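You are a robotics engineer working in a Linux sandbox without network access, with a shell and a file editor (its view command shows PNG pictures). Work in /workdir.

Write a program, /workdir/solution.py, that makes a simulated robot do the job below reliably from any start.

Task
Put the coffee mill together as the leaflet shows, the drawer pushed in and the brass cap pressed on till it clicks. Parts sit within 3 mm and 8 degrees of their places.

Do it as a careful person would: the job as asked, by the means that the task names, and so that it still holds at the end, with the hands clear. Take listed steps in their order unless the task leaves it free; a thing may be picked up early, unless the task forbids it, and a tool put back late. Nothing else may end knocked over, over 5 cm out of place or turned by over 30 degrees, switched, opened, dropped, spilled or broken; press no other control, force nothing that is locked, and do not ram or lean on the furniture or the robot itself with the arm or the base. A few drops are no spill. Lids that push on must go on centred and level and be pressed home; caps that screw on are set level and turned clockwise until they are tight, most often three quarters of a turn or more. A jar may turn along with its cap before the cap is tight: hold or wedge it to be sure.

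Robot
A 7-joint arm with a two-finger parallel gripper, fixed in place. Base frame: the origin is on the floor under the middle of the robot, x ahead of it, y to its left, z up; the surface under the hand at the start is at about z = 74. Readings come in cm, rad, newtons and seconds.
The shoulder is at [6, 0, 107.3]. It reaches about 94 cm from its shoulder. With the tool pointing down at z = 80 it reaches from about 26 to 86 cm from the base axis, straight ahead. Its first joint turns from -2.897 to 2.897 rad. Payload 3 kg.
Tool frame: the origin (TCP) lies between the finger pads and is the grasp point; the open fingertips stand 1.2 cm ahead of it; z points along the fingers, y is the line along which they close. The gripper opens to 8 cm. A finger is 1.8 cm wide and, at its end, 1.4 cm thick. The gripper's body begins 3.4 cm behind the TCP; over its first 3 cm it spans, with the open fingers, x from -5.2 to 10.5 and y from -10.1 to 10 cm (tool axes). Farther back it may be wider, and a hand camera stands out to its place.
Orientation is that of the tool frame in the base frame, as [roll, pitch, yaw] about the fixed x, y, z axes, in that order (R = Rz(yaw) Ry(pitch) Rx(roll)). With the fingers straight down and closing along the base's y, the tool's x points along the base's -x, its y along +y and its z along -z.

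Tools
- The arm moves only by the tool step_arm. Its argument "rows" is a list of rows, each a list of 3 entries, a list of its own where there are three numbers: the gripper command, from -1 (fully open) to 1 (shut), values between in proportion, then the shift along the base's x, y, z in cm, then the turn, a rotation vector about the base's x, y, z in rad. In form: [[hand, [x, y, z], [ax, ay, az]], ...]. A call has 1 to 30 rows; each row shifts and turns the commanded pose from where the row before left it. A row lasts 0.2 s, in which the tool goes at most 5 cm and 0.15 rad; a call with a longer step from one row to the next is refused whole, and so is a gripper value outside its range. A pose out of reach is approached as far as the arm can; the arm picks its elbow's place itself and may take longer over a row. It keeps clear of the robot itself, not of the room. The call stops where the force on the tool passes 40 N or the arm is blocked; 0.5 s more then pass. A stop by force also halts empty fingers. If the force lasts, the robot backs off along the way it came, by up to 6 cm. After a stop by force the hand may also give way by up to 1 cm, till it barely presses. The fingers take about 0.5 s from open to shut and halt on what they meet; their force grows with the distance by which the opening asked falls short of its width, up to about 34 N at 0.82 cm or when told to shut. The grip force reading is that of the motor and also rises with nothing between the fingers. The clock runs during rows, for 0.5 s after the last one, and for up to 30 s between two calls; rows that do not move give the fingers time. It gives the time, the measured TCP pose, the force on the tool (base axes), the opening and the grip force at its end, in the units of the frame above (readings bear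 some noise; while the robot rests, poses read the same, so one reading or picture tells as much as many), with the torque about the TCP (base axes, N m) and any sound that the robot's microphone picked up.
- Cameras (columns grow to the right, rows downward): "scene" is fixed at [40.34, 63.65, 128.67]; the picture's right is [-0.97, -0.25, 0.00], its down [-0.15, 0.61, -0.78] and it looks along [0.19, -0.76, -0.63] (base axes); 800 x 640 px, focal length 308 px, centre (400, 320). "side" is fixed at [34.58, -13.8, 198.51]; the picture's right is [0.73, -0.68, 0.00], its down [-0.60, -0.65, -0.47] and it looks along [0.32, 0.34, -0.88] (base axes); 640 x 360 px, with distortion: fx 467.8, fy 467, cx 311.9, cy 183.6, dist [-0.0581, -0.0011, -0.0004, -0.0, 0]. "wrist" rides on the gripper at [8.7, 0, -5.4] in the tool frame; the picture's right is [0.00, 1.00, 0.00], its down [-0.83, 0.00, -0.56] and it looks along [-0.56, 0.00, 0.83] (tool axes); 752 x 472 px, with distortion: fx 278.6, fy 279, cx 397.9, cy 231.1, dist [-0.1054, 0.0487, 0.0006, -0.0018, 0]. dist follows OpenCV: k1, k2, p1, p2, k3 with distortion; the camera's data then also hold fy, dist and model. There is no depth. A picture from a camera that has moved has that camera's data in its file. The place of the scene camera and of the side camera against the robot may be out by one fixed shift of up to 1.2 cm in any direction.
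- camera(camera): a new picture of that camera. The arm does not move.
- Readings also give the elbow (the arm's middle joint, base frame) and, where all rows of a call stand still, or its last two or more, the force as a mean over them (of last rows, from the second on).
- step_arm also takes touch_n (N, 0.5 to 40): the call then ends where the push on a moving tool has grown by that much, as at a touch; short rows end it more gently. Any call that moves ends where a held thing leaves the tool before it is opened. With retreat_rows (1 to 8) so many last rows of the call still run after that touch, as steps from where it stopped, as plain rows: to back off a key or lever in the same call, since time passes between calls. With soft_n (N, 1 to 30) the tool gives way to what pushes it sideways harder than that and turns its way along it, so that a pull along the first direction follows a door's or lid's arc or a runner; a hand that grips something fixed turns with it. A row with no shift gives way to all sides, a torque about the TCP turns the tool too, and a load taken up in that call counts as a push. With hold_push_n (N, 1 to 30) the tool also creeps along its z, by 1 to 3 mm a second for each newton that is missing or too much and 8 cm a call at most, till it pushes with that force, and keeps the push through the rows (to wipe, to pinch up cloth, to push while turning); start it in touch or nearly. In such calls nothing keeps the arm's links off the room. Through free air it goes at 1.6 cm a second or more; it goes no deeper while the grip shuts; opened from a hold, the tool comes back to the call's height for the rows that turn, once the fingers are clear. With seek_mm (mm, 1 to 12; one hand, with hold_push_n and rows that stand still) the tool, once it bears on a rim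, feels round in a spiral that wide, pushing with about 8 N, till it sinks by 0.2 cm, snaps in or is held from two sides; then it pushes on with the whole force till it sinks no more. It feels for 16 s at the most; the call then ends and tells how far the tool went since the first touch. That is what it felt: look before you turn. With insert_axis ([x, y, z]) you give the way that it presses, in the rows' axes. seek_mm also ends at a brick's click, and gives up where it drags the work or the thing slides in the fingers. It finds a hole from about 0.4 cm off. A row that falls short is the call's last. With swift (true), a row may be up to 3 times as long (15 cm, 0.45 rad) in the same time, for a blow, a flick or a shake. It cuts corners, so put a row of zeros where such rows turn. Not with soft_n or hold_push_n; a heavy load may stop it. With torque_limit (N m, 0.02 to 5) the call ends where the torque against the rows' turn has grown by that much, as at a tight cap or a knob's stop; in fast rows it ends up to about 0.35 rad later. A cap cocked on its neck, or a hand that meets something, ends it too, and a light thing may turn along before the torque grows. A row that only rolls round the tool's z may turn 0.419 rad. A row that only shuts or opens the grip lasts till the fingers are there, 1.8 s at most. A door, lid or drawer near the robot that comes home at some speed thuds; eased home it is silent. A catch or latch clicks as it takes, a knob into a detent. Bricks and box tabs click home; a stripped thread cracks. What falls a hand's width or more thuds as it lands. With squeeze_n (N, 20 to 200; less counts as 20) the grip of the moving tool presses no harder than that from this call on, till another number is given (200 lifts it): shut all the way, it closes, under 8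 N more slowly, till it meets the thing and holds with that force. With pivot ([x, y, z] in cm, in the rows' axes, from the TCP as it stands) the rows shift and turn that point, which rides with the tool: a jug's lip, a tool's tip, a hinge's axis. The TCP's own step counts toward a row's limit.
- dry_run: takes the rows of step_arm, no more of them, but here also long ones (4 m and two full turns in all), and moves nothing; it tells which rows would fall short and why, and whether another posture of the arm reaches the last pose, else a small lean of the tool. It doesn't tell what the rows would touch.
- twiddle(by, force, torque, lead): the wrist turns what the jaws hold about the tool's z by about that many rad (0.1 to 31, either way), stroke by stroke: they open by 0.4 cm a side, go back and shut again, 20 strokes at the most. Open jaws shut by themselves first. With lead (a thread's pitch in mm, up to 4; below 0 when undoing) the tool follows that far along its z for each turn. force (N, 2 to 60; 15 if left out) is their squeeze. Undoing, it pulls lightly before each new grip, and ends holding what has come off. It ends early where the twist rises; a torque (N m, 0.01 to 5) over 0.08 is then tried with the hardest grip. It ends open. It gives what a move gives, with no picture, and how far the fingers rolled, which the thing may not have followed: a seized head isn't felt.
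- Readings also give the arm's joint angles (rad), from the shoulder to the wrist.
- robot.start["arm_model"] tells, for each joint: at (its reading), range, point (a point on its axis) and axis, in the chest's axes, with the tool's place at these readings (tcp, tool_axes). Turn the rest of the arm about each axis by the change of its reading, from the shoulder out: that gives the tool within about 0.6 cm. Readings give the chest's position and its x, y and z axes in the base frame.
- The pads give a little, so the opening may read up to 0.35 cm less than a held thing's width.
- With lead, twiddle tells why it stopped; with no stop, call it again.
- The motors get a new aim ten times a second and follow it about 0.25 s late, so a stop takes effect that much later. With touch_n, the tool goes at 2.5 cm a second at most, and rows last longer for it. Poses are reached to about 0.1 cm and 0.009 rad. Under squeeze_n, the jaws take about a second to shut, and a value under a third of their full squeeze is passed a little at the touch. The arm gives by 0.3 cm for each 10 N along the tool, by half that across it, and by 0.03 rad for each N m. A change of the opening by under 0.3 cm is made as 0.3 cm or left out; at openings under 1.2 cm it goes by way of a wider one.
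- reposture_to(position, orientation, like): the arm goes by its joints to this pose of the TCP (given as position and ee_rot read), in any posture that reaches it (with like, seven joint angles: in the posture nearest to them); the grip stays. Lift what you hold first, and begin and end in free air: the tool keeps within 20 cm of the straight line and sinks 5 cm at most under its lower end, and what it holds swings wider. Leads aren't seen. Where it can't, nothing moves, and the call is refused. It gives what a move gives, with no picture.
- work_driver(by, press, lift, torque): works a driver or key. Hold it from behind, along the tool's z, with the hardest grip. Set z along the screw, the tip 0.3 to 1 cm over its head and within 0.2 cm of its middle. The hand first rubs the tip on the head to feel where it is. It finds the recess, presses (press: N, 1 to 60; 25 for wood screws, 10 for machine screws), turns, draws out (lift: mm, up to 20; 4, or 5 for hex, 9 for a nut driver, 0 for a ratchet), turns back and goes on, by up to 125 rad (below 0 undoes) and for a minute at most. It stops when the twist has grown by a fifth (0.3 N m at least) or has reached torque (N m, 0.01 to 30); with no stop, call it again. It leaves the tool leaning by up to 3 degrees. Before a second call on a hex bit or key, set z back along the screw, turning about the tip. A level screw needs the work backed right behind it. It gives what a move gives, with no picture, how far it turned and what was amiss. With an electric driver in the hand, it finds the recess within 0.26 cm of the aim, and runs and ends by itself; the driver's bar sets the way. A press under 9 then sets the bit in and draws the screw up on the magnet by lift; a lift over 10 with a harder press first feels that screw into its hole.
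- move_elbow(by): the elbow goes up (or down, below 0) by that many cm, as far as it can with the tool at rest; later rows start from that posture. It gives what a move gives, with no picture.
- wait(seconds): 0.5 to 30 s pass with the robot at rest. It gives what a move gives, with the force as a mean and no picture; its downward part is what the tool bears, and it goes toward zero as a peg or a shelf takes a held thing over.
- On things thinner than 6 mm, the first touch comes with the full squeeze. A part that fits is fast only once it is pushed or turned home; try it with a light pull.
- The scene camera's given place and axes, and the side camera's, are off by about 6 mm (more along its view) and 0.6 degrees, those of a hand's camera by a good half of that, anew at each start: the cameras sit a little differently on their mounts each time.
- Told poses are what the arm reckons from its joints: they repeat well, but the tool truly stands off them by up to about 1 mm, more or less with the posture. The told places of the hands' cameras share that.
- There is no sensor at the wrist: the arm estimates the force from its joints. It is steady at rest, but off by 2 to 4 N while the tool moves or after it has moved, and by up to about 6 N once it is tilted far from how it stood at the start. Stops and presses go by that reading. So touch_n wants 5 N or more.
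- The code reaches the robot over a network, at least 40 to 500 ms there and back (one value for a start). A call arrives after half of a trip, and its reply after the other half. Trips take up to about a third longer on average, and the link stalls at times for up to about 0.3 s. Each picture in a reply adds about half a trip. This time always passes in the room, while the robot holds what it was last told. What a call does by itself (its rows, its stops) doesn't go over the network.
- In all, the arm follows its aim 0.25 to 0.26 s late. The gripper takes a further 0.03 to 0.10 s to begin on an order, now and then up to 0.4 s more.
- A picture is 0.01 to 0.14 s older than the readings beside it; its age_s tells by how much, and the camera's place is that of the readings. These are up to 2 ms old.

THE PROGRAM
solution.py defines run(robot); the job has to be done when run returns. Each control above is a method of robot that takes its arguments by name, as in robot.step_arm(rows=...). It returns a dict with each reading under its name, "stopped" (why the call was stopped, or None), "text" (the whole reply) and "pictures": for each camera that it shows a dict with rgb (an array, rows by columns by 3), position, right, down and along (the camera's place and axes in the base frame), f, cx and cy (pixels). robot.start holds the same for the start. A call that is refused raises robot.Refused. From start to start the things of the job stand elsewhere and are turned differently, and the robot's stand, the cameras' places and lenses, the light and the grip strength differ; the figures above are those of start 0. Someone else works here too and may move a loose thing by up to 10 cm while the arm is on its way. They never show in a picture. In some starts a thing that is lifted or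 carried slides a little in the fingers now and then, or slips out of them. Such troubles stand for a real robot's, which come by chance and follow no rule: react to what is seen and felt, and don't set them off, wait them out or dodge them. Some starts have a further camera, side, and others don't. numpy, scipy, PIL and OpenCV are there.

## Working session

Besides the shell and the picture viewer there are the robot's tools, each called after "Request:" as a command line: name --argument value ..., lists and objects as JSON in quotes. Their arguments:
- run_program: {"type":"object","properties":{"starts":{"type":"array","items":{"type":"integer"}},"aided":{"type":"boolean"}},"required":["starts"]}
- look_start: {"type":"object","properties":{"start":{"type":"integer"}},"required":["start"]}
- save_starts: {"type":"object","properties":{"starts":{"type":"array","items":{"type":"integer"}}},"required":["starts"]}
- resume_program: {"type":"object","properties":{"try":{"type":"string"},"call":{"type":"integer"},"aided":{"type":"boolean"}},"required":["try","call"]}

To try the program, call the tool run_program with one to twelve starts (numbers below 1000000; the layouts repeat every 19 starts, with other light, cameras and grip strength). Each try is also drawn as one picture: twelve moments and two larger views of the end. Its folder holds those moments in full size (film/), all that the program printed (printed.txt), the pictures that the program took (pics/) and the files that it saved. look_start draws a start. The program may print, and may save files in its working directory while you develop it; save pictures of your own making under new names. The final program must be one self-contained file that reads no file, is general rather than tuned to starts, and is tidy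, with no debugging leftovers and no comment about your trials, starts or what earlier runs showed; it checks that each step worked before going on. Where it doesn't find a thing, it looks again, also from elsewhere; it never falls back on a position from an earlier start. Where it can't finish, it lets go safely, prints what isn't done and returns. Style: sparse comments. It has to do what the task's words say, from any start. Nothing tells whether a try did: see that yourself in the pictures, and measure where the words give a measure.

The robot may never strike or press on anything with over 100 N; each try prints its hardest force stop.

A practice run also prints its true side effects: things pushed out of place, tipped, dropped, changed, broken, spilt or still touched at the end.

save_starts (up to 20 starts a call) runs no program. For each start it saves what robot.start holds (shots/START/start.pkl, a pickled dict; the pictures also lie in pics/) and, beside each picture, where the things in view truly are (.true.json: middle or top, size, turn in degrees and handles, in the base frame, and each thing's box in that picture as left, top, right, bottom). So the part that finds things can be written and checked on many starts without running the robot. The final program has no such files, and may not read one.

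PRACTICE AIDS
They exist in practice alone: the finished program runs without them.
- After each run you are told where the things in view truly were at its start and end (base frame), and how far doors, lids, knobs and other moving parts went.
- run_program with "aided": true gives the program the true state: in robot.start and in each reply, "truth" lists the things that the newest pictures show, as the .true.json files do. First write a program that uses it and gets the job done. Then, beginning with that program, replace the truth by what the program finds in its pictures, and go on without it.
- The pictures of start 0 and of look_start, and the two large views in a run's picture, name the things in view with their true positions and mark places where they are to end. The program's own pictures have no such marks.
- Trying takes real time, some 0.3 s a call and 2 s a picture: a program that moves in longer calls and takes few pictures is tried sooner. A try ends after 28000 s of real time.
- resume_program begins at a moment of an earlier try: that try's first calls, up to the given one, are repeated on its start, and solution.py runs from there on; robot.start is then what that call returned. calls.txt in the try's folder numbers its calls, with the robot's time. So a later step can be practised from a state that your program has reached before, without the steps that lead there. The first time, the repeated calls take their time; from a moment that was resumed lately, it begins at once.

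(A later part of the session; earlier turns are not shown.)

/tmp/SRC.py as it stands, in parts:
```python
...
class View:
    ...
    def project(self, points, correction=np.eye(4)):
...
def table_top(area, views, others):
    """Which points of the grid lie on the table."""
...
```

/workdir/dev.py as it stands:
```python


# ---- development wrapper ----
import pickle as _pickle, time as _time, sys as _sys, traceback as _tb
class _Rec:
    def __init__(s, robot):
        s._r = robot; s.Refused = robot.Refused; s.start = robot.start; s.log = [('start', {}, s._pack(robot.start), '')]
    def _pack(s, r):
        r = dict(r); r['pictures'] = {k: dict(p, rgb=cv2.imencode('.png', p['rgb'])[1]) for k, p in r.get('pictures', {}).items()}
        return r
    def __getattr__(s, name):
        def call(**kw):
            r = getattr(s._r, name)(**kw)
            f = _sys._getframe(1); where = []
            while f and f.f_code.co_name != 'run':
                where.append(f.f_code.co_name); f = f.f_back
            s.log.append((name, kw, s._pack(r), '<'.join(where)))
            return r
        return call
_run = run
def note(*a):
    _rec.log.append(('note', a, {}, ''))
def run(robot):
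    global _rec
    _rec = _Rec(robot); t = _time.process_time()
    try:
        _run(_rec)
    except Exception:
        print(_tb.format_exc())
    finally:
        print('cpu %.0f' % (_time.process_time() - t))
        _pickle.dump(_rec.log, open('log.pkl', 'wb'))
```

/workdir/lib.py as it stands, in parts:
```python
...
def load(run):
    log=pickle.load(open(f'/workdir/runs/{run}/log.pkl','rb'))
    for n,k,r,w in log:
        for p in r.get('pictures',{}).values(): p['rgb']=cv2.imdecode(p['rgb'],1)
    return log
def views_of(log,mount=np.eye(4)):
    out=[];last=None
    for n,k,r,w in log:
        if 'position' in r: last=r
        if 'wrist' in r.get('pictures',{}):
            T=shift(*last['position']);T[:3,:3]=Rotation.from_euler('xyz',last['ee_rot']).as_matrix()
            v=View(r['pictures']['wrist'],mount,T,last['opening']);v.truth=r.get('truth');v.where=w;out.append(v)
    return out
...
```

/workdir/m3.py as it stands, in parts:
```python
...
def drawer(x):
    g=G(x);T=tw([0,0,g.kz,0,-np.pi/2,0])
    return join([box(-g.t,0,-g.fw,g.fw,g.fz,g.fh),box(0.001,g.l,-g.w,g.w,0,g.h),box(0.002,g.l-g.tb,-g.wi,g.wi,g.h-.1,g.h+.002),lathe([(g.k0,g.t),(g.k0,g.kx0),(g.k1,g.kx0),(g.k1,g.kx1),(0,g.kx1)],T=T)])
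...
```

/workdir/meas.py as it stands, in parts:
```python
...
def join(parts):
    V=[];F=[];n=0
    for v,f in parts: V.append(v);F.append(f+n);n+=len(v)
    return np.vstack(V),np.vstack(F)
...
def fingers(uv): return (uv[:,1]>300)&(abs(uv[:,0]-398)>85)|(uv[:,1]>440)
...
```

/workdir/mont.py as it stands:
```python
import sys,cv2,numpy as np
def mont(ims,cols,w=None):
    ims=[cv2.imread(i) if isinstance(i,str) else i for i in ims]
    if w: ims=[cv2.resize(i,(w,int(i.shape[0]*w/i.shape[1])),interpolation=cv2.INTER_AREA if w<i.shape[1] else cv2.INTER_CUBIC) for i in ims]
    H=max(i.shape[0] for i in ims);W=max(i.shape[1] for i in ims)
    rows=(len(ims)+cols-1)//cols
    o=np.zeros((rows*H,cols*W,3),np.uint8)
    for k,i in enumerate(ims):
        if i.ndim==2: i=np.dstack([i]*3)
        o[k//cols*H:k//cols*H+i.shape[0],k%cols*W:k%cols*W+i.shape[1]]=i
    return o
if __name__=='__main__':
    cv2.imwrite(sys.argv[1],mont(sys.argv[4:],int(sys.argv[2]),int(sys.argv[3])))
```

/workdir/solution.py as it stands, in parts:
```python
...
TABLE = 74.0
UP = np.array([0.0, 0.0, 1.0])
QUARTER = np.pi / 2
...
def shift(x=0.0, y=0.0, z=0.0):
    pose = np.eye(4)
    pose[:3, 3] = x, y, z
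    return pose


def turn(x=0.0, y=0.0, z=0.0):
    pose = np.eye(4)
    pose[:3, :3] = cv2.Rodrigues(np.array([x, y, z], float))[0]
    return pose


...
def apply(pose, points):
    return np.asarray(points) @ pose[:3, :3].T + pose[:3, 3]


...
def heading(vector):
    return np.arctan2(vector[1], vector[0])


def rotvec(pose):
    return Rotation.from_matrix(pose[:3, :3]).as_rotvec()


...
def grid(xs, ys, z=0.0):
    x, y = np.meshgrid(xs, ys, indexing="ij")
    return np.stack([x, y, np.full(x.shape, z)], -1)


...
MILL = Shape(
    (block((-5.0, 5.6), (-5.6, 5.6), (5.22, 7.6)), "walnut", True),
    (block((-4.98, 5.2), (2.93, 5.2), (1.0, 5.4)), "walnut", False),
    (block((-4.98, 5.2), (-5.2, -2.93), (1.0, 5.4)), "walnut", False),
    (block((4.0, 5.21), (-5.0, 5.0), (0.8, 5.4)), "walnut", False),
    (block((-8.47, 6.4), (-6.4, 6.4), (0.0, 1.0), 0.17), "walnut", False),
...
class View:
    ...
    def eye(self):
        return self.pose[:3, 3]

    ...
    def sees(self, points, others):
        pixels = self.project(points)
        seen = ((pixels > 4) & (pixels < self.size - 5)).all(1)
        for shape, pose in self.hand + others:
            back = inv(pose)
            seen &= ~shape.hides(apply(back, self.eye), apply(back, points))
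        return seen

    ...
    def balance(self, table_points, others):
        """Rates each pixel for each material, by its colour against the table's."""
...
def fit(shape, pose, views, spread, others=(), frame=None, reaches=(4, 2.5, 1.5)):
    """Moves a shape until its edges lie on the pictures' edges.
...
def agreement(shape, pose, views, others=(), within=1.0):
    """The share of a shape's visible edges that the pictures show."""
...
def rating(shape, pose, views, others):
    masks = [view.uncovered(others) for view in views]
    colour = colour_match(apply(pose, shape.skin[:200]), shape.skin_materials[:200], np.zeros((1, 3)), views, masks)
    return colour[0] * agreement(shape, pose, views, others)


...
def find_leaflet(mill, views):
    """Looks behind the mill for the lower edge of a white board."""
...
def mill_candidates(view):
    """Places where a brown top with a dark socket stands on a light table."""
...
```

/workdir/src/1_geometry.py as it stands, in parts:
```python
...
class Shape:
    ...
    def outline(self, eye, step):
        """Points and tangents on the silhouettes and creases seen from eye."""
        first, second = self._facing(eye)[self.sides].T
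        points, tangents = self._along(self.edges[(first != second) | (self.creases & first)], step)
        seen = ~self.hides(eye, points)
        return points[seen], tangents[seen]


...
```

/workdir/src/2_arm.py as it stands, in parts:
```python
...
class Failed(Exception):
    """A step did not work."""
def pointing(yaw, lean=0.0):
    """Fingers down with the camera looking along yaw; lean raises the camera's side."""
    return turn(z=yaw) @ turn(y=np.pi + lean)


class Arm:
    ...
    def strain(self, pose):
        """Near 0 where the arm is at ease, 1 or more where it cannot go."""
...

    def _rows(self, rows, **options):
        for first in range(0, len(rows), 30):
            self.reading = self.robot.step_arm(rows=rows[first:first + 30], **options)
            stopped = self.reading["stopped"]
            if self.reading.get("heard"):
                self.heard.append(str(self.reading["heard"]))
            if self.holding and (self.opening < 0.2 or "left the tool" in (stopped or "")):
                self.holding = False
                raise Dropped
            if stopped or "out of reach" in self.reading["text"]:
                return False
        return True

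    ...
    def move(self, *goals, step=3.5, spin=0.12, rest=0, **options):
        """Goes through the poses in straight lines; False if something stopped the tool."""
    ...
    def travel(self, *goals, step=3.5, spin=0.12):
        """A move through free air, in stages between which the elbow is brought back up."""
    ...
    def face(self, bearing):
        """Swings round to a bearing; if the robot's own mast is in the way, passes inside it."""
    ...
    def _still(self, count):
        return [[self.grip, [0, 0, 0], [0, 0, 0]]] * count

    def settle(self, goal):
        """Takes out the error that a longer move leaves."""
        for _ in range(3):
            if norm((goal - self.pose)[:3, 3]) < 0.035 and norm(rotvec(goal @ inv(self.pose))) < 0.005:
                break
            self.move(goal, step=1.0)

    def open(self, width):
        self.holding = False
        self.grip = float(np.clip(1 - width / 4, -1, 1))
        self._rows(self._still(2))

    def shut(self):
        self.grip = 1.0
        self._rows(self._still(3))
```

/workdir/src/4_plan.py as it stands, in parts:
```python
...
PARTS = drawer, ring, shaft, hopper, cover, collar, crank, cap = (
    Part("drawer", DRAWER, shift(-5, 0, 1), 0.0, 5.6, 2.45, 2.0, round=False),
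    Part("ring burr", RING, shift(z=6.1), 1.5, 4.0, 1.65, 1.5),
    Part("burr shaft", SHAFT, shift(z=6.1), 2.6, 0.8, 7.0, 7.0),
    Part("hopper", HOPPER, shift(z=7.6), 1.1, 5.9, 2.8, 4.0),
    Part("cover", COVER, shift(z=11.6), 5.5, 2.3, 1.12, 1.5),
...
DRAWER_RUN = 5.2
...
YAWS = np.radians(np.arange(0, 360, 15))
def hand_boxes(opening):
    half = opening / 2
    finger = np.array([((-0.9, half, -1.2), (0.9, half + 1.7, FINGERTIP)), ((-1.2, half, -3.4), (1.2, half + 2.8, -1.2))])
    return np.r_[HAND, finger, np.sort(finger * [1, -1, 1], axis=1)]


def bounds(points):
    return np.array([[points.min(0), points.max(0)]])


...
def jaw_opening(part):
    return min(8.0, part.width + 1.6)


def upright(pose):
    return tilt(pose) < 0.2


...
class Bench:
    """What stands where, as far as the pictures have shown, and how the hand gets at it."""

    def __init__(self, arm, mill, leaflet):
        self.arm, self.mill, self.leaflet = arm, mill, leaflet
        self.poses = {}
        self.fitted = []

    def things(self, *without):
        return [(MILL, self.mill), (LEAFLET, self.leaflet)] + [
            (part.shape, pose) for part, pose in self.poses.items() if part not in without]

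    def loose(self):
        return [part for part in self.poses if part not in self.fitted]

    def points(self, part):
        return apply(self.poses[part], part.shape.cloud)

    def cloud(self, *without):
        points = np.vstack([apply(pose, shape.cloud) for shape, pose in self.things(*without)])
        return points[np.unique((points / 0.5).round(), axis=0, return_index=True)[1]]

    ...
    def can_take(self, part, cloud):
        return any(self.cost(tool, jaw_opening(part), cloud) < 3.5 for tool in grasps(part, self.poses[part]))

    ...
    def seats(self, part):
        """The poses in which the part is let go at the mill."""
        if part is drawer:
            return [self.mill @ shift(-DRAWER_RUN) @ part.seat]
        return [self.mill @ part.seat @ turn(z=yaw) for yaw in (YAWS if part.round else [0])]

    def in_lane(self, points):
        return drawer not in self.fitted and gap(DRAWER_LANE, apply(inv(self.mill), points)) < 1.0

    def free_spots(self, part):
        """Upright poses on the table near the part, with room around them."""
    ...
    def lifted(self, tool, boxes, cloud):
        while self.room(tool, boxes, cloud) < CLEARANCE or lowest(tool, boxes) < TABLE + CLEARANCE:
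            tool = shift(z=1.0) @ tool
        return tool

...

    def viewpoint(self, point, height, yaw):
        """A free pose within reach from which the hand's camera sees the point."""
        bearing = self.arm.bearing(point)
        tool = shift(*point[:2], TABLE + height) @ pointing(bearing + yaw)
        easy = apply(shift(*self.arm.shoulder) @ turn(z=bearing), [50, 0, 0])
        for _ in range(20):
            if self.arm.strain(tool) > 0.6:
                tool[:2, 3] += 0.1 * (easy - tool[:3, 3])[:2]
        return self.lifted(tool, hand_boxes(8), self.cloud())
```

```bash
cd /workdir && python - <<'E'
p='src/4_plan.py'; s=open(p).read()
s=s.replace('''    def viewpoint(self''','''    def go(self, goal, load=None):
        """Takes the tool to the goal; load is the points of what it holds, in its frame."""
        boxes = hand_boxes(self.arm.opening)
        route = self.route(goal, boxes, TABLE + 15) if load is None else self.route(goal, np.r_[boxes, bounds(load)])
        if not self.arm.travel(*route):
            raise Failed("the arm was stopped on its way")

    def viewpoint(self''')
open(p,'w').write(s)
E
cat > src/5_scout.py <<'E'


# Finding things

SEARCH_ORDER = cover, drawer, hopper, ring, crank, collar, cap, shaft
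SURE, DOUBTFUL = 0.3, 0.1


def upright_poses(part):
    return [turn(z=yaw) @ shift(*-part.shape.middle * [1, 1, 0]) for yaw in ([0] if part.round else YAWS)]


def recognise_mill(view):
    guesses = [shift(*place) @ turn(z=yaw) for _, place in mill_candidates(view)[:1] for yaw in np.arange(0, 6.28, 0.1)]
    guesses.sort(key=lambda pose: -agreement(MILL, pose, [view], within=2.5))
    fitted = [fit(MILL, pose, [view], (1, 1, 0.3, 0, 0, 0.1), reach=0.6)[0] for pose in guesses[:6]]
    return max(((agreement(MILL, pose, [view]), pose) for pose in fitted), key=lambda found: found[0], default=(0, None))


class Scout:
    """Takes the pictures that make the bench's map and keep it true."""

    def __init__(self, arm):
        self.arm, self.mount = arm, np.eye(4)
        mill, views = self.calibrate(*self.find_mill())
        self.area = apply(mill, grid(np.arange(-40, 30, 0.5), np.arange(-54, 54, 0.5)))
        self.bare = apply(mill, grid(np.arange(-28, 15, 1.5), np.arange(-44, 44, 1.5)).reshape(-1, 3))
        for side in (24, -24):
            arm.travel(arm.within_reach(mill @ shift(-12, side, 26) @ pointing(0)))
            views.append(self.picture())
        for view in views:
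            view.balance(self.bare, [(MILL, mill)])
        self.bench = Bench(arm, mill, find_leaflet(mill, views))
        self.top = table_top(self.area, views, self.bench.things())
        doubts = {part: guess for part in SEARCH_ORDER for guess in [self.search(part, views)]
                  if part not in self.bench.poses}
        for part, guess in doubts.items():
            self.find(part, guess)

    def picture(self):
        picture = self.arm.robot.camera(camera="wrist")["pictures"]["wrist"]
        return View(picture, self.mount, self.arm.pose, self.arm.opening)

    def look(self):
        view = self.picture()
        view.balance(self.bare, self.bench.things())
        return view

    def find_mill(self):
        arm = self.arm
        hints = [arm.bearing(place) for _, place in mill_candidates(View(arm.robot.start["pictures"]["scene"]))]
        for bearing in hints[:1] + [0, 0.9, -0.9, 1.8, -1.8]:
            arm.face(bearing)
            for _, place in mill_candidates(self.picture())[:2]:
                arm.travel(arm.within_reach(shift(*place + 30 * UP) @ pointing(arm.bearing(place))))
                view = self.picture()
                score, mill = recognise_mill(view)
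                if score > 0.55:
                    return shift(z=TABLE - mill[2, 3]) @ mill, view
        raise Failed("the mill's body was not found")

    def calibrate(self, mill, first):
        """Views from all round give both the mill's pose and the camera's mounting."""
        views, over = [first], shift(*mill[:3, 3]) @ turn(z=self.arm.bearing(mill[:3, 3]))
        for yaw, ahead, height in ((-1.4, 4, 26), (-1.4, -2, 16), (0, -2, 15), (1.5, -2, 16), (1.5, 4, 26), (2.95, 0, 22)):
            self.arm.travel(over @ turn(z=yaw) @ shift(ahead, 0, height) @ pointing(0))
            views.append(self.picture())
        spread = (1, 1, 0.03, 0, 0, 0.1, 0.4, 0.4, 0.4, 0.01, 0.01, 0.01)
        mill, self.mount = fit(MILL, mill, views, spread, reach=0.7)
        for view in views:
            view.pose = view.told @ self.mount
        return mill, views

    def search(self, part, views):
        """Enters the part in the map if the views show it; gives its likeliest place."""
        score, pose = search(part.shape, upright_poses(part), self.area, self.top, views, self.bench.things())
        if score > SURE:
            self.bench.poses[part] = pose
        return (pose if score > DOUBTFUL else self.bench.mill)[:3, 3]

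    def find(self, part, near):
        """Looks for a part round a place, then all over the table, then where it most likely is."""
        bench = self.bench
        bench.poses.pop(part, None)
        sweep = [(apply(bench.mill, [x, y, 0]), 26, 0) for x, y in ((-18, 22), (0, 24), (-10, 0), (0, -24), (-18, -22))]
        for stage in range(3):
            views = []
            for stand in sweep if stage == 1 else [(near, 20, yaw) for yaw in (-0.9, 0.3, 1.5)]:
                bench.go(bench.viewpoint(*stand))
                views.append(self.look())
            near = self.search(part, views)
            if part in bench.poses:
                return
        raise Failed(f"the {part} was not found")

    def locate(self, part, views, rise=0.0):
        """Refines a loose part's pose; gives how well the last view bears it out."""
        bench, others = self.bench, self.bench.things(part)
        spread = (0.4, 0.4, rise, 0, 0, 0 if part.round and upright(bench.poses[part]) else 0.1)
        pose = fit(part.shape, bench.poses[part], views, spread, others, 0.35)[0]
        return rating(part.shape, pose, views[-1:], others), pose

    def check_loose(self, view):
        """Finds again what should show in the view but has gone; True if all was in place."""
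        bench = self.bench
        gone = {part: bench.poses[part][:3, 3] for part in bench.loose()
                if norm(bench.poses[part][:3, 3] - view.eye) < 38
                and view.sees(bench.points(part)[::5], bench.things(part)).mean() > 0.8
                and self.locate(part, [view])[0] < DOUBTFUL}
        for part, place in gone.items():
            self.find(part, place)
        return not gone

    def locate_mill(self, views, others):
        """The told poses shift a little with the posture, so the mill is measured anew in each."""
        bench = self.bench
        mill = fit(MILL, bench.mill, views, (0.1, 0.1, 0.05, 0, 0, 0.002), bench.things()[2:] + others, 0.2)[0]
        for part in bench.fitted:
            bench.poses[part] = mill @ inv(bench.mill) @ bench.poses[part]
        bench.mill = mill
E
cat > src/6_job.py <<'E'


# The job

TOUCH = 6.0
NUDGES = [(0, 0)] + [(radius * np.cos(angle), radius * np.sin(angle))
                     for radius, count in ((0.09, 4), (0.18, 8)) for angle in np.arange(count) * 2 * np.pi / count]


class Job:
    def __init__(self, arm):
        self.arm = arm
        self.scout = Scout(arm)
        self.bench = self.scout.bench
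        self.held = np.eye(4)    # the held part's pose in the tool's frame

    def assemble(self):
        for part in PARTS:
            for _ in range(10):
                self.handle(*self.next_move(part))
                if part in self.bench.fitted:
                    print(f"The {part} is in place.")
                    break
            else:
                raise Failed(f"the {part} did not go in")

    def next_move(self, part):
        """What to take next so as to get the part fitted, how, and whether that fits it."""
        bench = self.bench
        built = np.vstack([bench.cloud(*PARTS)] + [apply(bench.mill @ each.seat, each.shape.cloud) for each in PARTS])
        hindering = [other for other in bench.loose() if other is not part
                     and (bench.in_lane(bench.points(other)) or not bench.can_take(other, built))]
        for wanted in hindering + [part]:
            plan = wanted is part and bench.plan(part, bench.seats(part))
            if plan:
                return part, *plan, True
            for other in sorted(bench.loose(), key=lambda other: norm((bench.poses[other] - bench.poses[wanted])[:3, 3]))[:3]:
                plan = bench.plan(other, bench.free_spots(other))
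                if plan:
                    return other, *plan, False
        raise Failed(f"the hand cannot get at the {part}")

    def handle(self, part, tool, target, fits):
        try:
            if not self.pick(part, tool):
                return
            if not fits:
                self.put_down(part, target)
            elif part is drawer:
                self.fit_drawer()
            else:
                self.stack(part, inv(self.bench.mill) @ target)
        except Dropped:
            print(f"The {part} slipped out of the fingers.")
            self.arm.open(8)
            self.scout.find(part, self.arm.pose[:3, 3])

    def pick(self, part, tool):
        arm, bench, scout = self.arm, self.bench, self.scout
        grasp = inv(bench.poses[part]) @ tool
        bench.go(shift(z=8) @ tool)
        arm.open(jaw_opening(part))
        views = [scout.look()]
        if not scout.check_loose(views[0]):
            return False
        bench.poses[part] = scout.locate(part, views)[1]
        arm.move(shift(z=3) @ bench.poses[part] @ grasp, step=1.5, rest=2)
        views.append(scout.look())
        score, pose = scout.locate(part, views, 0.1)
        if score < DOUBTFUL:
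            scout.find(part, pose[:3, 3])
            return False
        if arm.move(pose @ grasp, step=0.4, touch_n=8):
            arm.settle(pose @ grasp)
            arm.shut()
        if arm.grip < 1 or abs(arm.opening - part.width) > 0.45:
            arm.open(jaw_opening(part))
            scout.find(part, pose[:3, 3])
            return False
        self.held = inv(arm.pose) @ pose
        self.held[1, 3] -= (self.held @ grasp)[1, 3]
        del bench.poses[part]
        self.held = self.in_hand(part, scout.picture(), self.held, (0.1, 0, 0, 0, 0, 0.05), 0.2)
        arm.holding = True
        return True

    def in_hand(self, part, view, held, spread, reach):
        frame = shift(*view.tool[:3, 3]) @ turn(z=heading(view.tool[:, 1]) - QUARTER)
        spread = np.array(spread) * [1, 1, 1, 1, 1, not part.round]
        return inv(view.tool) @ fit(part.shape, view.tool @ held, [view], spread, self.bench.things(), reach, frame)[0]

    def follow(self, part, view):
        """Notices if the part has slid in the fingers."""
        def score(held):
            return agreement(part.shape, view.tool @ held, [view], self.bench.things())

        starts = [self.held] + [shift(z=z) @ turn(y=y) @ self.held for z in (0, 0.4) for y in (-0.15, 0.15)]
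        best = max((self.in_hand(part, view, start, (0.3, 0.01, 0.3, 0.002, 0.1, 0.1), 0.5) for start in starts), key=score)
        if score(best) > score(self.held) + 0.12:
            self.held = best

    def carry(self, part, pose):
        self.bench.go(pose @ inv(self.held), apply(self.held, part.shape.points))

    def aim(self, part):
        self.arm.rest()
        view = self.scout.picture()
        self.follow(part, view)
        self.scout.locate_mill([view], [(part.shape, view.tool @ self.held)])

    def release(self, part):
        self.bench.poses[part] = self.arm.pose @ self.held
        self.arm.open(part.width + 1.2)

    def put_down(self, part, target):
        self.carry(part, shift(z=1.5) @ target)
        self.follow(part, self.scout.picture())
        self.arm.move(shift(z=0.6) @ target @ inv(self.held), step=0.5)
        self.arm.move(shift(z=-0.3) @ target @ inv(self.held), step=0.12, touch_n=TOUCH)
        self.release(part)
        self.bench.poses[part] = target

    def insert(self, goal, way, run, slack):
        """Slides the tool along way to the goal, trying to the sides where the part catches.

        Gives the distance left, which is over slack if nothing helped.
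        """
        arm = self.arm
        across = np.array([np.cross(goal[:3, 1], way), goal[:3, 1]])
        for nudge in NUDGES:
            aim = shift(*nudge @ across) @ goal
            arm.settle(shift(*-run * way) @ aim)
            arm.move(shift(*0.25 * way) @ aim, step=0.12, touch_n=TOUCH)
            left = (goal - arm.pose)[:3, 3] @ way
            if left < slack:
                break
            run = left + 0.25
        return left

    def fit_drawer(self):
        arm, bench = self.arm, self.bench
        self.carry(drawer, bench.mill @ shift(-11.2, 0, 1.0) @ drawer.seat)
        self.aim(drawer)
        inward = bench.mill[:3, 0]
        goal = bench.mill @ shift(-DRAWER_RUN, 0, 0.2) @ drawer.seat @ inv(self.held)
        if self.insert(goal, inward, 9.3 - DRAWER_RUN, 0.6) > 0.6:
            arm.move(shift(*-2 * inward) @ arm.pose, step=0.5)
            return self.put_back(drawer)
        arm.move(shift(z=-0.2) @ arm.pose, step=0.1, touch_n=TOUCH)
        self.release(drawer)
        arm.move(shift(*5 * UP - inward) @ arm.pose, step=1.0)
        self.push_drawer()
        self.check_seat(drawer)

    def push_drawer(self):
        arm, bench = self.arm, self.bench
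        home = bench.mill @ shift(-8.55, 0, 3.2) @ pointing(0, -0.25)
        inward = bench.mill[:3, 0]
        arm.open(0.4)
        bench.go(shift(*-(DRAWER_RUN + 1.5) * inward) @ home)
        for force in (10, 20, 30):
            arm.move(shift(*0.6 * inward) @ home, step=0.25, touch_n=force)
            if (home - arm.pose)[:3, 3] @ inward < 0.2:
                break
        arm.move(shift(*-inward) @ arm.pose, step=0.5)

    def stack(self, part, seat):
        """Lowers the part onto the mill; seat is its pose there, in the mill's frame."""
        arm, bench = self.arm, self.bench
        self.carry(part, shift(z=part.entry + 1.2) @ bench.mill @ seat)
        self.aim(part)
        goal = bench.mill @ seat @ inv(self.held)
        slack = 1.2 if part is crank else 0.3
        left = self.insert(goal, -UP, part.entry + 0.3, slack)
        if part is crank and left < slack:
            left = self.engage_crank(seat)
        if left > 0.3:
            return self.put_back(part)
        self.release(part)
        if part is cap:
            self.press_cap()
        self.check_seat(part)

    def engage_crank(self, seat):
        raise Failed("crank")

    def press_cap(self):
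        pass

    def put_back(self, part):
        raise Failed("put back")

    def check_seat(self, part):
        arm, bench = self.arm, self.bench
        views = []
        for rise in (3, 6):
            arm.move(shift(z=rise) @ arm.pose, step=1.2, rest=2)
            views.append(self.scout.look())
        self.scout.locate_mill(views, [])
        seat, others = bench.mill @ part.seat, bench.things(part)
        spread = (0.2, 0.2, 0.3, 0.02, 0.02, 0 if part.round else 0.1)
        bench.poses[part] = pose = fit(part.shape, seat, views, spread, others, 0.3)[0]
        error = inv(seat) @ pose
        print(part, error[:3, 3].round(2), rotvec(error).round(3), agreement(part.shape, pose, views, others).round(2))
        bench.fitted.append(part)


def run(robot):
    arm = Arm(robot)
    Job(arm).assemble()
E
python - <<'E'
p='/workdir/src/2_arm.py'; s=open(p).read()
s=s.replace('''    def _rows(self''','''    def within_reach(self, pose):
        """The pose, drawn along its bearing to where the arm is at ease."""
        easy = apply(shift(*self.shoulder) @ turn(z=self.bearing(pose[:3, 3])), [50, 0, 0])
        for _ in range(20):
            if self.strain(pose) > 0.6:
                pose = shift(*0.1 * (easy - pose[:3, 3])[:2]) @ pose
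        return pose

    def _rows(self''')
s=s.replace('''    def settle(self''','''    def rest(self):
        self._rows(self._still(2))

    def settle(self''').replace('''1 - width / 4, -1, 1))
        self._rows(self._still(2))''','''1 - width / 4, -1, 1))
        self.rest()''')
open(p,'w').write(s)
p='/workdir/src/4_plan.py'; s=open(p).read()
a=s.index('        bearing = self.arm.bearing(point)\n')
s=s[:a]+'''        tool = shift(*point[:2], TABLE + height) @ pointing(self.arm.bearing(point) + yaw)
        return self.lifted(self.arm.within_reach(tool), hand_boxes(8), self.cloud())
'''
open(p,'w').write(s)
p='/workdir/dev.py'; s=open(p).read()
s=s.replace('''def run(robot):
    global''','''def _fmt(x):
    if isinstance(x, Part): return x.name
    if isinstance(x, View): return 'V'
    if isinstance(x, np.ndarray) and x.shape == (4, 4):
        return '[%.2f %.2f %.2f|%.1f %.1f %.1f]' % (*x[:3, 3], *Rotation.from_matrix(x[:3, :3]).as_euler('xyz', True))
    if isinstance(x, (tuple, list, np.ndarray)): return '(' + ' '.join(_fmt(y) for y in x) + ')'
    if isinstance(x, (float, np.floating)): return '%.2f' % x
    return str(x)
def _ncalls(): return sum(e[0] != 'note' for e in _rec.log) - 1
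def _trace(cls, *names):
    for name in names:
        if not hasattr(cls, name): continue
        def make(name, f):
            def g(self, *a, **k):
                n0 = _ncalls()
                try:
                    r = f(self, *a, **k)
                except Exception as e:
                    print(f'#{n0}-{_ncalls()} {name}{_fmt(a)} RAISED {e!r}'); raise
                b = getattr(self, 'bench', None); sc = getattr(self, 'scout', self)
                extra = ' held ' + _fmt(self.held) if name in ('pick', 'follow') else ' mill ' + _fmt(b.mill) if name == 'locate_mill' else ''
                print(f'#{n0}-{_ncalls()} {name}{_fmt(a)} -> {_fmt(r)}{extra}')
                if b is not None and hasattr(b, 'poses'):
                    note(name, str(a[0]) if a and isinstance(a[0], Part) else '', dict(mill=b.mill, leaflet=b.leaflet, mount=sc.mount, held=getattr(self, 'held', None), poses={p.name: T for p, T in b.poses.items()}, fitted=[p.name for p in b.fitted]))
                return r
            return g
        setattr(cls, name, make(name, getattr(cls, name)))
_trace(Scout, 'find_mill', 'search', 'find', 'locate', 'locate_mill')
_trace(Job, 'next_move', 'pick', 'follow', 'insert', 'put_down', 'engage_crank', 'press_cap', 'check_seat', 'put_back', 'push_drawer')
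def run(robot):
    global''')
open(p,'w').write(s)
E
cat > /workdir/mk.sh <<'E'
cd /workdir; cat src/*.py "$@" dev.py > solution.py; python -c "import solution"
E
sh mk.sh
```

```text
(no output)
```

Request:
run_program --starts '[5,6,9,12]' --aided true

```text
start 5: the program ran to its end; ended at 268 s after 164 calls; force stops 0; side effects: mill shaft is still touched; picture: runs/017_start5/film.png
truly, at the start (base frame, cm): mill drawer middle [38.5, 3.5, 76.0], turned 121.0 degrees; ring burr middle [45.7, -7.0, 75.3], turned 86.0 degrees; burr shaft middle [58.4, 10.2, 79.5], turned -114.0 degrees; brass hopper middle [74.7, 1.4, 76.3], turned 39.0 degrees; copper cover middle [44.9, -23.3, 75.0], turned 106.0 degrees; black collar middle [63.2, -29.7, 74.6], turned -160.0 degrees; crank middle [50.5, -43.2, 75.5], turned 135.0 degrees; brass cap middle [71.9, -20.5, 74.9], turned -34.0 degrees
truly, at the end (base frame, cm): mill drawer middle [59.5, -9.0, 77.0], turned -90.0 degrees; ring burr middle [61.4, -9.1, 81.4], turned 90.0 degrees; burr shaft middle [61.6, -9.1, 85.7], turned -114.0 degrees; brass hopper middle [74.7, 1.4, 76.3], turned 39.0 degrees; copper cover middle [44.9, -23.3, 75.0], turned 106.0 degrees; black collar middle [63.2, -29.7, 74.6], turned -160.0 degrees; crank middle [50.5, -43.2, 75.5], turned 135.0 degrees; brass cap middle [71.9, -20.5, 74.9], turned -34.0 degrees; leaflet middle [92.8, -10.1, 87.3], turned -95.0 degrees

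#73-73 locate(ring burr (V)) -> (0.61 [49.59 15.06 74.00|0.0 0.0 -0.0])
#73-73 locate(ring burr (V)) -> (0.61 [49.59 15.06 74.00|0.0 0.0 -0.0])
#75-75 locate(ring burr (V V) 0.10) -> (0.62 [49.53 15.06 74.08|0.0 0.0 -0.0])
#70-81 pick(ring burr [49.51 15.08 76.88|-180.0 0.0 -165.0]) -> True held [-0.00 -0.01 2.86|179.8 -0.1 -165.2]
#85-85 follow(ring burr V) -> None held [0.18 0.02 2.79|179.7 -0.6 -165.2]
#85-85 locate_mill((V) ((<<run_path>.Shape object at 0x7fe26fd7d310> [61.38 -9.06 82.92|-0.1 0.6 0.1]))) -> None mill [61.47 -8.95 74.00|0.0 0.0 -0.1]
#85-93 insert([61.61 -8.93 82.89|179.8 0.7 -165.3] (-0.00 -0.00 -1.00) 1.80 0.30) -> 0.17
#98-98 locate_mill((V V) ()) -> None mill [61.49 -8.94 74.02|0.0 0.0 -0.1]
ring burr [ 0.02  0.   -0.17] [-0.016  0.044  0.   ] 0.58
#94-98 check_seat(ring burr) -> None
The ring burr is in place.
#98-98 next_move(burr shaft) -> (burr shaft [58.41 10.34 82.23|-180.0 0.0 -165.0] [61.49 -8.94 80.12|0.0 0.0 -0.1] True)
#101-101 locate(hopper (V)) -> (0.63 [74.81 1.42 74.00|0.0 0.0 4.5])
#101-101 locate(burr shaft (V)) -> (0.36 [58.44 10.26 74.00|0.0 0.0 3.7])
#101-101 locate(burr shaft (V)) -> (0.36 [58.44 10.26 74.00|0.0 0.0 3.7])
#103-103 locate(burr shaft (V V) 0.10) -> (0.27 [58.38 10.24 74.09|0.0 0.0 3.7])
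#98-109 pick(burr shaft [58.41 10.34 82.23|-180.0 0.0 -165.0]) -> True held [0.07 -0.07 8.27|179.4 -0.2 -168.6]
#112-112 follow(burr shaft V) -> None held [0.24 0.00 7.87|-179.9 1.7 -168.6]
#112-112 locate_mill((V) ((<<run_path>.Shape object at 0x7fe2703b68b0> [61.23 -8.98 84.27|0.2 -1.8 -0.1]))) -> None mill [61.50 -8.92 74.00|0.0 0.0 -0.1]
#112-164 insert([61.97 -8.86 87.96|179.8 -1.7 -168.7] (-0.00 -0.00 -1.00) 2.90 0.30) -> 0.51
#164-164 put_back(burr shaft) RAISED Failed('put back')
Traceback (most recent call last):
  File "solution.py", line 1261, in run
    _run(_rec)
    ~~~~^^^^^^
  File "solution.py", line 1205, in run
    Job(arm).assemble()
    ~~~~~~~~~~~~~~~~~^^
  File "solution.py", line 1015, in assemble
    self.handle(*self.next_move(part))
    ~~~~~~~~~~~^^^^^^^^^^^^^^^^^^^^^^^
  File "solution.py", line 1047, in handle
    self.stack(part, inv(self.bench.mill) @ target)
    ~~~~~~~~~~^^^^^^^^^^^^^^^^^^^^^^^^^^^^^^^^^^^^^
  File "solution.py", line 1173, in stack
    return self.put_back(part)
           ~~~~~~~~~~~~~^^^^^^
  File "solution.py", line 1244, in g
    r = f(self, *a, **k)
  File "solution.py", line 1186, in put_back
    raise Failed("put back")
<run_path>.Failed: put back

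cpu 28

start 6: the program ran to its end; ended at 219 s after 142 calls; force stops 0; side effects: mill shaft is still touched; picture: runs/017_start6/film.png
truly, at the start (base frame, cm): mill drawer middle [61.0, -0.8, 76.0], turned -19.0 degrees; ring burr middle [43.5, -2.2, 75.3], turned 21.0 degrees; burr shaft middle [51.5, -6.6, 79.5], turned -97.0 degrees; brass hopper middle [55.3, -43.1, 76.3], turned 49.0 degrees; copper cover middle [42.0, -62.1, 75.0], turned -69.0 degrees; black collar middle [47.3, -33.3, 74.6], turned 139.0 degrees; crank middle [42.1, -13.6, 75.5], turned 154.0 degrees; brass cap middle [56.4, -10.8, 74.9], turned -128.0 degrees
truly, at the end (base frame, cm): mill drawer middle [54.5, -24.0, 77.0], turned -90.0 degrees; ring burr middle [56.4, -24.1, 81.4], turned 30.0 degrees; burr shaft middle [56.6, -24.2, 85.7], turned -93.0 degrees; brass hopper middle [55.3, -43.1, 76.3], turned 49.0 degrees; copper cover middle [42.0, -62.1, 75.0], turned -69.0 degrees; black collar middle [47.3, -33.3, 74.6], turned 139.0 degrees; crank middle [42.1, -13.6, 75.5], turned 154.0 degrees; brass cap middle [56.4, -10.8, 74.9], turned -128.0 degrees; leaflet middle [88.0, -26.0, 87.3], turned -85.0 degrees
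.00|0.0 0.0 -1.4])
#57-57 locate(ring burr (V)) -> (0.58 [43.55 -2.27 74.00|0.0 0.0 -4.5])
#59-59 locate(ring burr (V V) 0.10) -> (0.55 [43.50 -2.23 74.04|0.0 0.0 -4.5])
#54-65 pick(ring burr [43.52 -2.20 76.88|180.0 0.0 165.0]) -> True held [-0.08 -0.00 2.86|179.9 0.3 169.4]
#69-69 follow(ring burr V) -> None held [0.05 -0.02 2.80|179.9 -0.1 169.4]
#69-69 locate_mill((V) ((<<run_path>.Shape object at 0x7f43fbf85310> [56.33 -24.04 82.88|0.0 0.4 -0.2]))) -> None mill [56.49 -24.03 74.03|0.0 0.0 -0.1]
#69-73 insert([56.54 -24.03 82.92|179.9 0.1 169.3] (-0.00 -0.00 -1.00) 1.80 0.30) -> 0.08
#78-78 locate_mill((V V) ()) -> None mill [56.46 -24.03 74.02|0.0 0.0 -0.1]
ring burr [ 0.01 -0.04 -0.14] [-0.005  0.046  0.   ] 0.6
#74-78 check_seat(ring burr) -> None
The ring burr is in place.
#78-78 next_move(burr shaft) -> (burr shaft [51.51 -6.59 82.23|180.0 0.0 165.0] [56.46 -24.03 80.12|0.0 0.0 -0.1] True)
#81-81 locate(collar (V)) -> (0.39 [47.21 -33.31 74.00|0.0 0.0 -0.1])
#81-81 locate(cap (V)) -> (0.63 [56.36 -10.81 74.00|0.0 0.0 -0.3])
#81-81 locate(burr shaft (V)) -> (0.22 [51.49 -6.59 74.00|0.0 0.0 -1.4])
#81-81 locate(burr shaft (V)) -> (0.22 [51.49 -6.59 74.00|0.0 0.0 -1.4])
#83-83 locate(burr shaft (V V) 0.10) -> (0.14 [51.45 -6.58 74.10|0.0 0.0 -1.4])
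#78-89 pick(burr shaft [51.51 -6.59 82.23|180.0 0.0 165.0]) -> True held [0.01 -0.03 8.17|179.8 0.1 166.4]
#92-92 follow(burr shaft V) -> None held [0.08 -0.02 7.87|179.2 2.7 166.4]
#92-92 locate_mill((V) ((<<run_path>.Shape object at 0x7f43fc7d68b0> [56.32 -24.02 84.25|-0.7 -2.4 -0.4]))) -> None mill [56.48 -24.02 74.01|0.0 0.0 -0.1]
#92-142 insert([56.93 -24.13 87.97|179.9 -2.8 166.3] (-0.00 -0.00 -1.00) 2.90 0.30) -> 0.40
#142-142 put_back(burr shaft) RAISED Failed('put back')
Traceback (most recent call last):
  File "solution.py", line 1261, in run
    _run(_rec)
    ~~~~^^^^^^
  File "solution.py", line 1205, in run
    Job(arm).assemble()
    ~~~~~~~~~~~~~~~~~^^
  File "solution.py", line 1015, in assemble
    self.handle(*self.next_move(part))
    ~~~~~~~~~~~^^^^^^^^^^^^^^^^^^^^^^^
  File "solution.py", line 1047, in handle
    self.stack(part, inv(self.bench.mill) @ target)
    ~~~~~~~~~~^^^^^^^^^^^^^^^^^^^^^^^^^^^^^^^^^^^^^
  File "solution.py", line 1173, in stack
    return self.put_back(part)
           ~~~~~~~~~~~~~^^^^^^
  File "solution.py", line 1244, in g
    r = f(self, *a, **k)
  File "solution.py", line 1186, in put_back
    raise Failed("put back")
<run_path>.Failed: put back

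cpu 31

start 9: the program ran to its end; ended at 291 s after 156 calls; force stops 0; side effects: mill shaft is still touched; picture: runs/017_start9/film.png
truly, at the start (base frame, cm): mill drawer middle [30.2, 46.4, 76.0], turned -161.0 degrees; ring burr middle [41.4, 69.5, 75.3], turned -19.0 degrees; burr shaft middle [52.5, 54.2, 79.5], turned -76.0 degrees; brass hopper middle [72.0, 36.4, 76.3], turned -129.0 degrees; copper cover middle [69.5, 24.5, 75.0], turned 165.0 degrees; black collar middle [73.0, 12.2, 74.6], turned 23.0 degrees; crank middle [72.8, 2.0, 75.5], turned 157.0 degrees; brass cap middle [78.3, 39.9, 74.9], turned 118.0 degrees
truly, at the end (base frame, cm): mill drawer middle [55.5, 35.7, 77.0], turned -45.0 degrees; ring burr middle [56.9, 37.0, 81.4], turned -15.0 degrees; burr shaft middle [57.1, 37.1, 85.7], turned -80.0 degrees; brass hopper middle [72.0, 36.4, 76.3], turned -129.0 degrees; copper cover middle [69.5, 24.5, 75.0], turned 165.0 degrees; black collar middle [73.0, 12.2, 74.6], turned 23.0 degrees; crank middle [72.8, 2.0, 75.5], turned 157.0 degrees; brass cap middle [78.3, 39.9, 74.9], turned 118.0 degrees; leaflet middle [75.6, 64.8, 87.3], turned -43.0 degrees
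 True)
#67-67 locate(ring burr (V)) -> (0.60 [41.38 69.52 74.00|0.0 0.0 0.4])
#67-67 locate(ring burr (V)) -> (0.60 [41.38 69.52 74.00|0.0 0.0 0.4])
#69-69 locate(ring burr (V V) 0.10) -> (0.44 [41.34 69.48 74.06|0.0 0.0 0.4])
#63-75 pick(ring burr [41.53 69.73 77.04|-180.0 12.0 -120.0]) -> True held [0.66 0.00 2.90|169.4 -6.3 -119.8]
#79-79 follow(ring burr V) -> None held [0.88 0.01 2.76|168.6 -6.7 -119.7]
#79-79 locate_mill((V) ((<<run_path>.Shape object at 0x7f961cc81310> [56.89 36.91 82.93|-1.1 0.5 -0.0]))) -> None mill [56.90 37.10 74.04|0.0 0.0 44.7]
#79-87 insert([57.02 37.29 83.03|-179.9 13.2 -120.7] (-0.00 -0.00 -1.00) 1.80 0.30) -> 0.13
#92-92 locate_mill((V V) ()) -> None mill [56.91 37.10 74.01|0.0 0.0 44.6]
ring burr [-0.1  -0.04 -0.04] [-0.019  0.06  -0.   ] 0.42
#88-92 check_seat(ring burr) -> None
The ring burr is in place.
#92-92 next_move(burr shaft) -> (burr shaft [52.64 54.24 82.23|-180.0 0.0 -135.0] [56.91 37.10 80.11|0.0 0.0 -0.4] True)
#95-95 locate(hopper (V)) -> (0.56 [71.83 36.28 74.00|0.0 0.0 2.1])
#95-95 locate(burr shaft (V)) -> (0.45 [52.55 54.21 74.00|0.0 0.0 1.0])
#95-95 locate(burr shaft (V)) -> (0.45 [52.55 54.21 74.00|0.0 0.0 1.0])
#97-97 locate(burr shaft (V V) 0.10) -> (0.19 [52.56 54.23 73.94|0.0 0.0 1.0])
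#92-103 pick(burr shaft [52.64 54.24 82.23|-180.0 0.0 -135.0]) -> True held [-0.08 -0.00 8.23|-179.7 0.3 -135.9]
#106-106 follow(burr shaft V) -> None held [0.20 0.03 7.74|-178.3 1.7 -135.8]
#106-106 locate_mill((V) ((<<run_path>.Shape object at 0x7f961cdba8b0> [56.71 37.04 84.45|1.6 -1.6 -0.5]))) -> None mill [56.92 37.10 74.00|0.0 0.0 44.6]
#106-156 insert([57.31 37.46 87.82|-179.9 -2.4 -136.2] (-0.00 -0.00 -1.00) 2.90 0.30) -> 0.48
#156-156 put_back(burr shaft) RAISED Failed('put back')
Traceback (most recent call last):
  File "solution.py", line 1261, in run
    _run(_rec)
    ~~~~^^^^^^
  File "solution.py", line 1205, in run
    Job(arm).assemble()
    ~~~~~~~~~~~~~~~~~^^
  File "solution.py", line 1015, in assemble
    self.handle(*self.next_move(part))
    ~~~~~~~~~~~^^^^^^^^^^^^^^^^^^^^^^^
  File "solution.py", line 1047, in handle
    self.stack(part, inv(self.bench.mill) @ target)
    ~~~~~~~~~~^^^^^^^^^^^^^^^^^^^^^^^^^^^^^^^^^^^^^
  File "solution.py", line 1173, in stack
    return self.put_back(part)
           ~~~~~~~~~~~~~^^^^^^
  File "solution.py", line 1244, in g
    r = f(self, *a, **k)
  File "solution.py", line 1186, in put_back
    raise Failed("put back")
<run_path>.Failed: put back

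cpu 32

start 12: the program ran to its end; ended at 287 s after 183 calls; force stops 0; side effects: none; picture: runs/017_start12/film.png
truly, at the start (base frame, cm): mill drawer middle [57.1, 46.1, 76.0], turned -87.0 degrees; ring burr middle [33.9, 26.1, 75.3], turned -114.0 degrees; burr shaft middle [70.7, 13.6, 79.5], turned -73.0 degrees; brass hopper middle [48.8, -17.2, 76.3], turned -38.0 degrees; copper cover middle [62.6, -4.4, 75.0], turned 21.0 degrees; black collar middle [52.8, 25.8, 74.6], turned -125.0 degrees; crank middle [68.1, 5.7, 75.5], turned 42.0 degrees; brass cap middle [55.9, -5.7, 74.9], turned -23.0 degrees
truly, at the end (base frame, cm): mill drawer middle [57.1, 46.1, 76.0], turned -87.0 degrees; ring burr middle [33.9, 26.1, 75.3], turned -114.0 degrees; burr shaft middle [56.6, 34.9, 79.5], turned -70.0 degrees; brass hopper middle [48.8, -17.2, 76.3], turned -38.0 degrees; copper cover middle [47.6, -3.9, 75.0], turned -13.0 degrees; black collar middle [52.8, 25.8, 74.6], turned -125.0 degrees; crank middle [68.1, 5.7, 75.5], turned 42.0 degrees; brass cap middle [56.5, -7.0, 74.9], turned -23.0 degrees; leaflet middle [85.5, 14.2, 87.3], turned -90.0 degrees
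.9 -0.1 -75.2]
#133-138 put_down(cap [56.47 -7.01 74.00|0.0 0.0 0.0]) -> None
#138-138 next_move(drawer) -> (cap [56.47 -7.01 75.48|180.0 0.0 -75.0] [56.47 -7.01 74.00|0.0 0.0 0.0] False)
#141-141 locate(crank (V)) -> (0.47 [65.48 3.41 74.00|0.0 0.0 42.3])
#141-141 locate(cover (V)) -> (0.54 [47.50 -3.87 74.00|0.0 0.0 -30.0])
#141-141 locate(cap (V)) -> (0.56 [56.44 -6.95 74.00|0.0 0.0 0.0])
#141-141 locate(cap (V)) -> (0.56 [56.44 -6.95 74.00|0.0 0.0 0.0])
#143-143 locate(cap (V V) 0.10) -> (0.59 [56.46 -6.96 74.02|0.0 0.0 0.0])
#138-149 pick(cap [56.47 -7.01 75.48|180.0 0.0 -75.0]) -> True held [-0.02 -0.00 1.45|-180.0 0.1 -74.8]
#151-151 follow(cap V) -> None held [0.10 0.01 1.38|-179.6 -0.0 -74.8]
#149-154 put_down(cap [56.47 -7.01 74.00|0.0 0.0 0.0]) -> None
#154-154 next_move(drawer) -> (cap [56.47 -7.01 75.48|180.0 0.0 -75.0] [56.47 -7.01 74.00|0.0 0.0 0.0] False)
#157-157 locate(crank (V)) -> (0.43 [65.46 3.37 74.00|0.0 0.0 42.4])
#157-157 locate(cover (V)) -> (0.51 [47.49 -3.90 74.00|0.0 0.0 -30.0])
#157-157 locate(cap (V)) -> (0.56 [56.47 -6.94 74.00|0.0 0.0 0.0])
#157-157 locate(cap (V)) -> (0.56 [56.47 -6.94 74.00|0.0 0.0 0.0])
#159-159 locate(cap (V V) 0.10) -> (0.55 [56.52 -6.97 74.06|0.0 0.0 0.0])
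#154-162 pick(cap [56.47 -7.01 75.48|180.0 0.0 -75.0]) -> True held [0.03 0.00 1.49|180.0 -0.0 -75.2]
#164-164 follow(cap V) -> None held [0.03 0.00 1.49|180.0 -0.0 -75.2]
#162-167 put_down(cap [56.47 -7.01 74.00|0.0 0.0 0.0]) -> None
#167-167 next_move(drawer) -> (cap [56.47 -7.01 75.48|180.0 0.0 -75.0] [56.47 -7.01 74.00|0.0 0.0 0.0] False)
#170-170 locate(crank (V)) -> (0.44 [65.49 3.36 74.00|0.0 0.0 42.2])
#170-170 locate(cover (V)) -> (0.54 [47.54 -3.90 74.00|0.0 0.0 -30.0])
#170-170 locate(cap (V)) -> (0.57 [56.50 -6.96 74.00|0.0 0.0 0.0])
#170-170 locate(cap (V)) -> (0.57 [56.50 -6.96 74.00|0.0 0.0 0.0])
#172-172 locate(cap (V V) 0.10) -> (0.54 [56.51 -7.00 74.08|0.0 0.0 0.0])
#167-178 pick(cap [56.47 -7.01 75.48|180.0 0.0 -75.0]) -> True held [0.07 -0.00 1.47|-179.8 -0.0 -75.3]
#180-180 follow(cap V) -> None held [0.07 -0.00 1.47|-179.8 -0.0 -75.3]
#178-183 put_down(cap [56.47 -7.01 74.00|0.0 0.0 0.0]) -> None
Traceback (most recent call last):
  File "solution.py", line 1261, in run
    _run(_rec)
    ~~~~^^^^^^
  File "solution.py", line 1205, in run
    Job(arm).assemble()
    ~~~~~~~~~~~~~~~~~^^
  File "solution.py", line 1020, in assemble
    raise Failed(f"the {part} did not go in")
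<run_path>.Failed: the drawer did not go in

cpu 47
```

```bash
cd /workdir && python - <<'E'
s=open('dev.py').read()
s=s.replace("print(f'#{n0}","_out(f'#{n0}").replace("def _ncalls()","_lines = []\ndef _out(t): _lines.append(t)\n_print = print\ndef print(*a): _out('>> ' + ' '.join(map(str, a)))\ndef _ncalls()")
s=s.replace("    if isinstance(x, View): return 'V'\n","    if isinstance(x, View): return 'V'\n    if isinstance(x, Shape): return 'S'\n")
s=s.replace("        _pickle.dump(","        open('trace.txt', 'w').write('\\n'.join(_lines) + '\\n')\n        _print(' | '.join(l[3:][-90:].replace(' is in place.', '').replace('The ', '') for l in _lines if l.startswith('>> '))[-400:])\n        _pickle.dump(")
open('dev.py','w').write(s)
s=open('lib.py').read()
s+='''
PN={p.name:p for p in PARTS}
def events(run):
    """(name, part, state, views so far, call number)"""
    log=load(run);st=[k for n,k,r,w in log if n=='note'];mount=st[0][2]['mount']
    V=views_of(log,mount);out=[];nv=0;i=-1
    for n,k,r,w in log:
        if n=='note': out.append((k[0],k[1],k[2],V[:nv],i))
        else:
            i+=1
            if 'wrist' in r.get('pictures',{}): V[nv].n=i;nv+=1
    return out
def crop(v,items,S=4,pad=14,around=None,cols=((0,255,0),(0,0,255),(255,0,255))):
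    sh,T=around or items[0];px=v.project(apply(T,sh.points));a=np.maximum(px.min(0)-pad,0).astype(int)*S;b=np.minimum(px.max(0)+pad,v.size).astype(int)*S
    img=cv2.resize((255*(np.clip(v.image,0,255)/255)**.7).astype(np.uint8)[...,::-1],None,fx=S,fy=S,interpolation=cv2.INTER_CUBIC)
    for it,c in zip(items,cols):
        p,_=v.outline(*it,[],spacing=2.5)
        for q in v.project(apply(it[1],p)): cv2.circle(img,(int((q[0]+.5)*S),int((q[1]+.5)*S)),1,c,-1)
    return img[a[1]:b[1],a[0]:b[0]]
def row(ims,h):
    return np.hstack([cv2.resize(i,(max(1,int(i.shape[1]*h/i.shape[0])),h),interpolation=cv2.INTER_AREA) for i in ims])
'''
open('lib.py','w').write(s)
E
python - <<'E'
from lib import *
rows=[]
for run in ('017_start5','017_start9'):
    ims=[]
    ev=events(run)
    for part in ('ring burr','burr shaft'):
        e=[e for e in ev if e[0]=='pick' and e[1]==part][-1];f=[e for e in ev if e[0]=='follow' and e[1]==part][-1]
        sh=PN[part].shape
        v=e[3][-1];ims.append(crop(v,[(sh,v.tool@e[2]['held'])]))
        v=f[3][-1];ims.append(crop(v,[(sh,v.tool@e[2]['held']),(sh,v.tool@f[2]['held'])]))
    rows.append(row(ims,650))
cv2.imwrite('v/a.png',mont(rows,1))
E
```

```text
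(no output)
```

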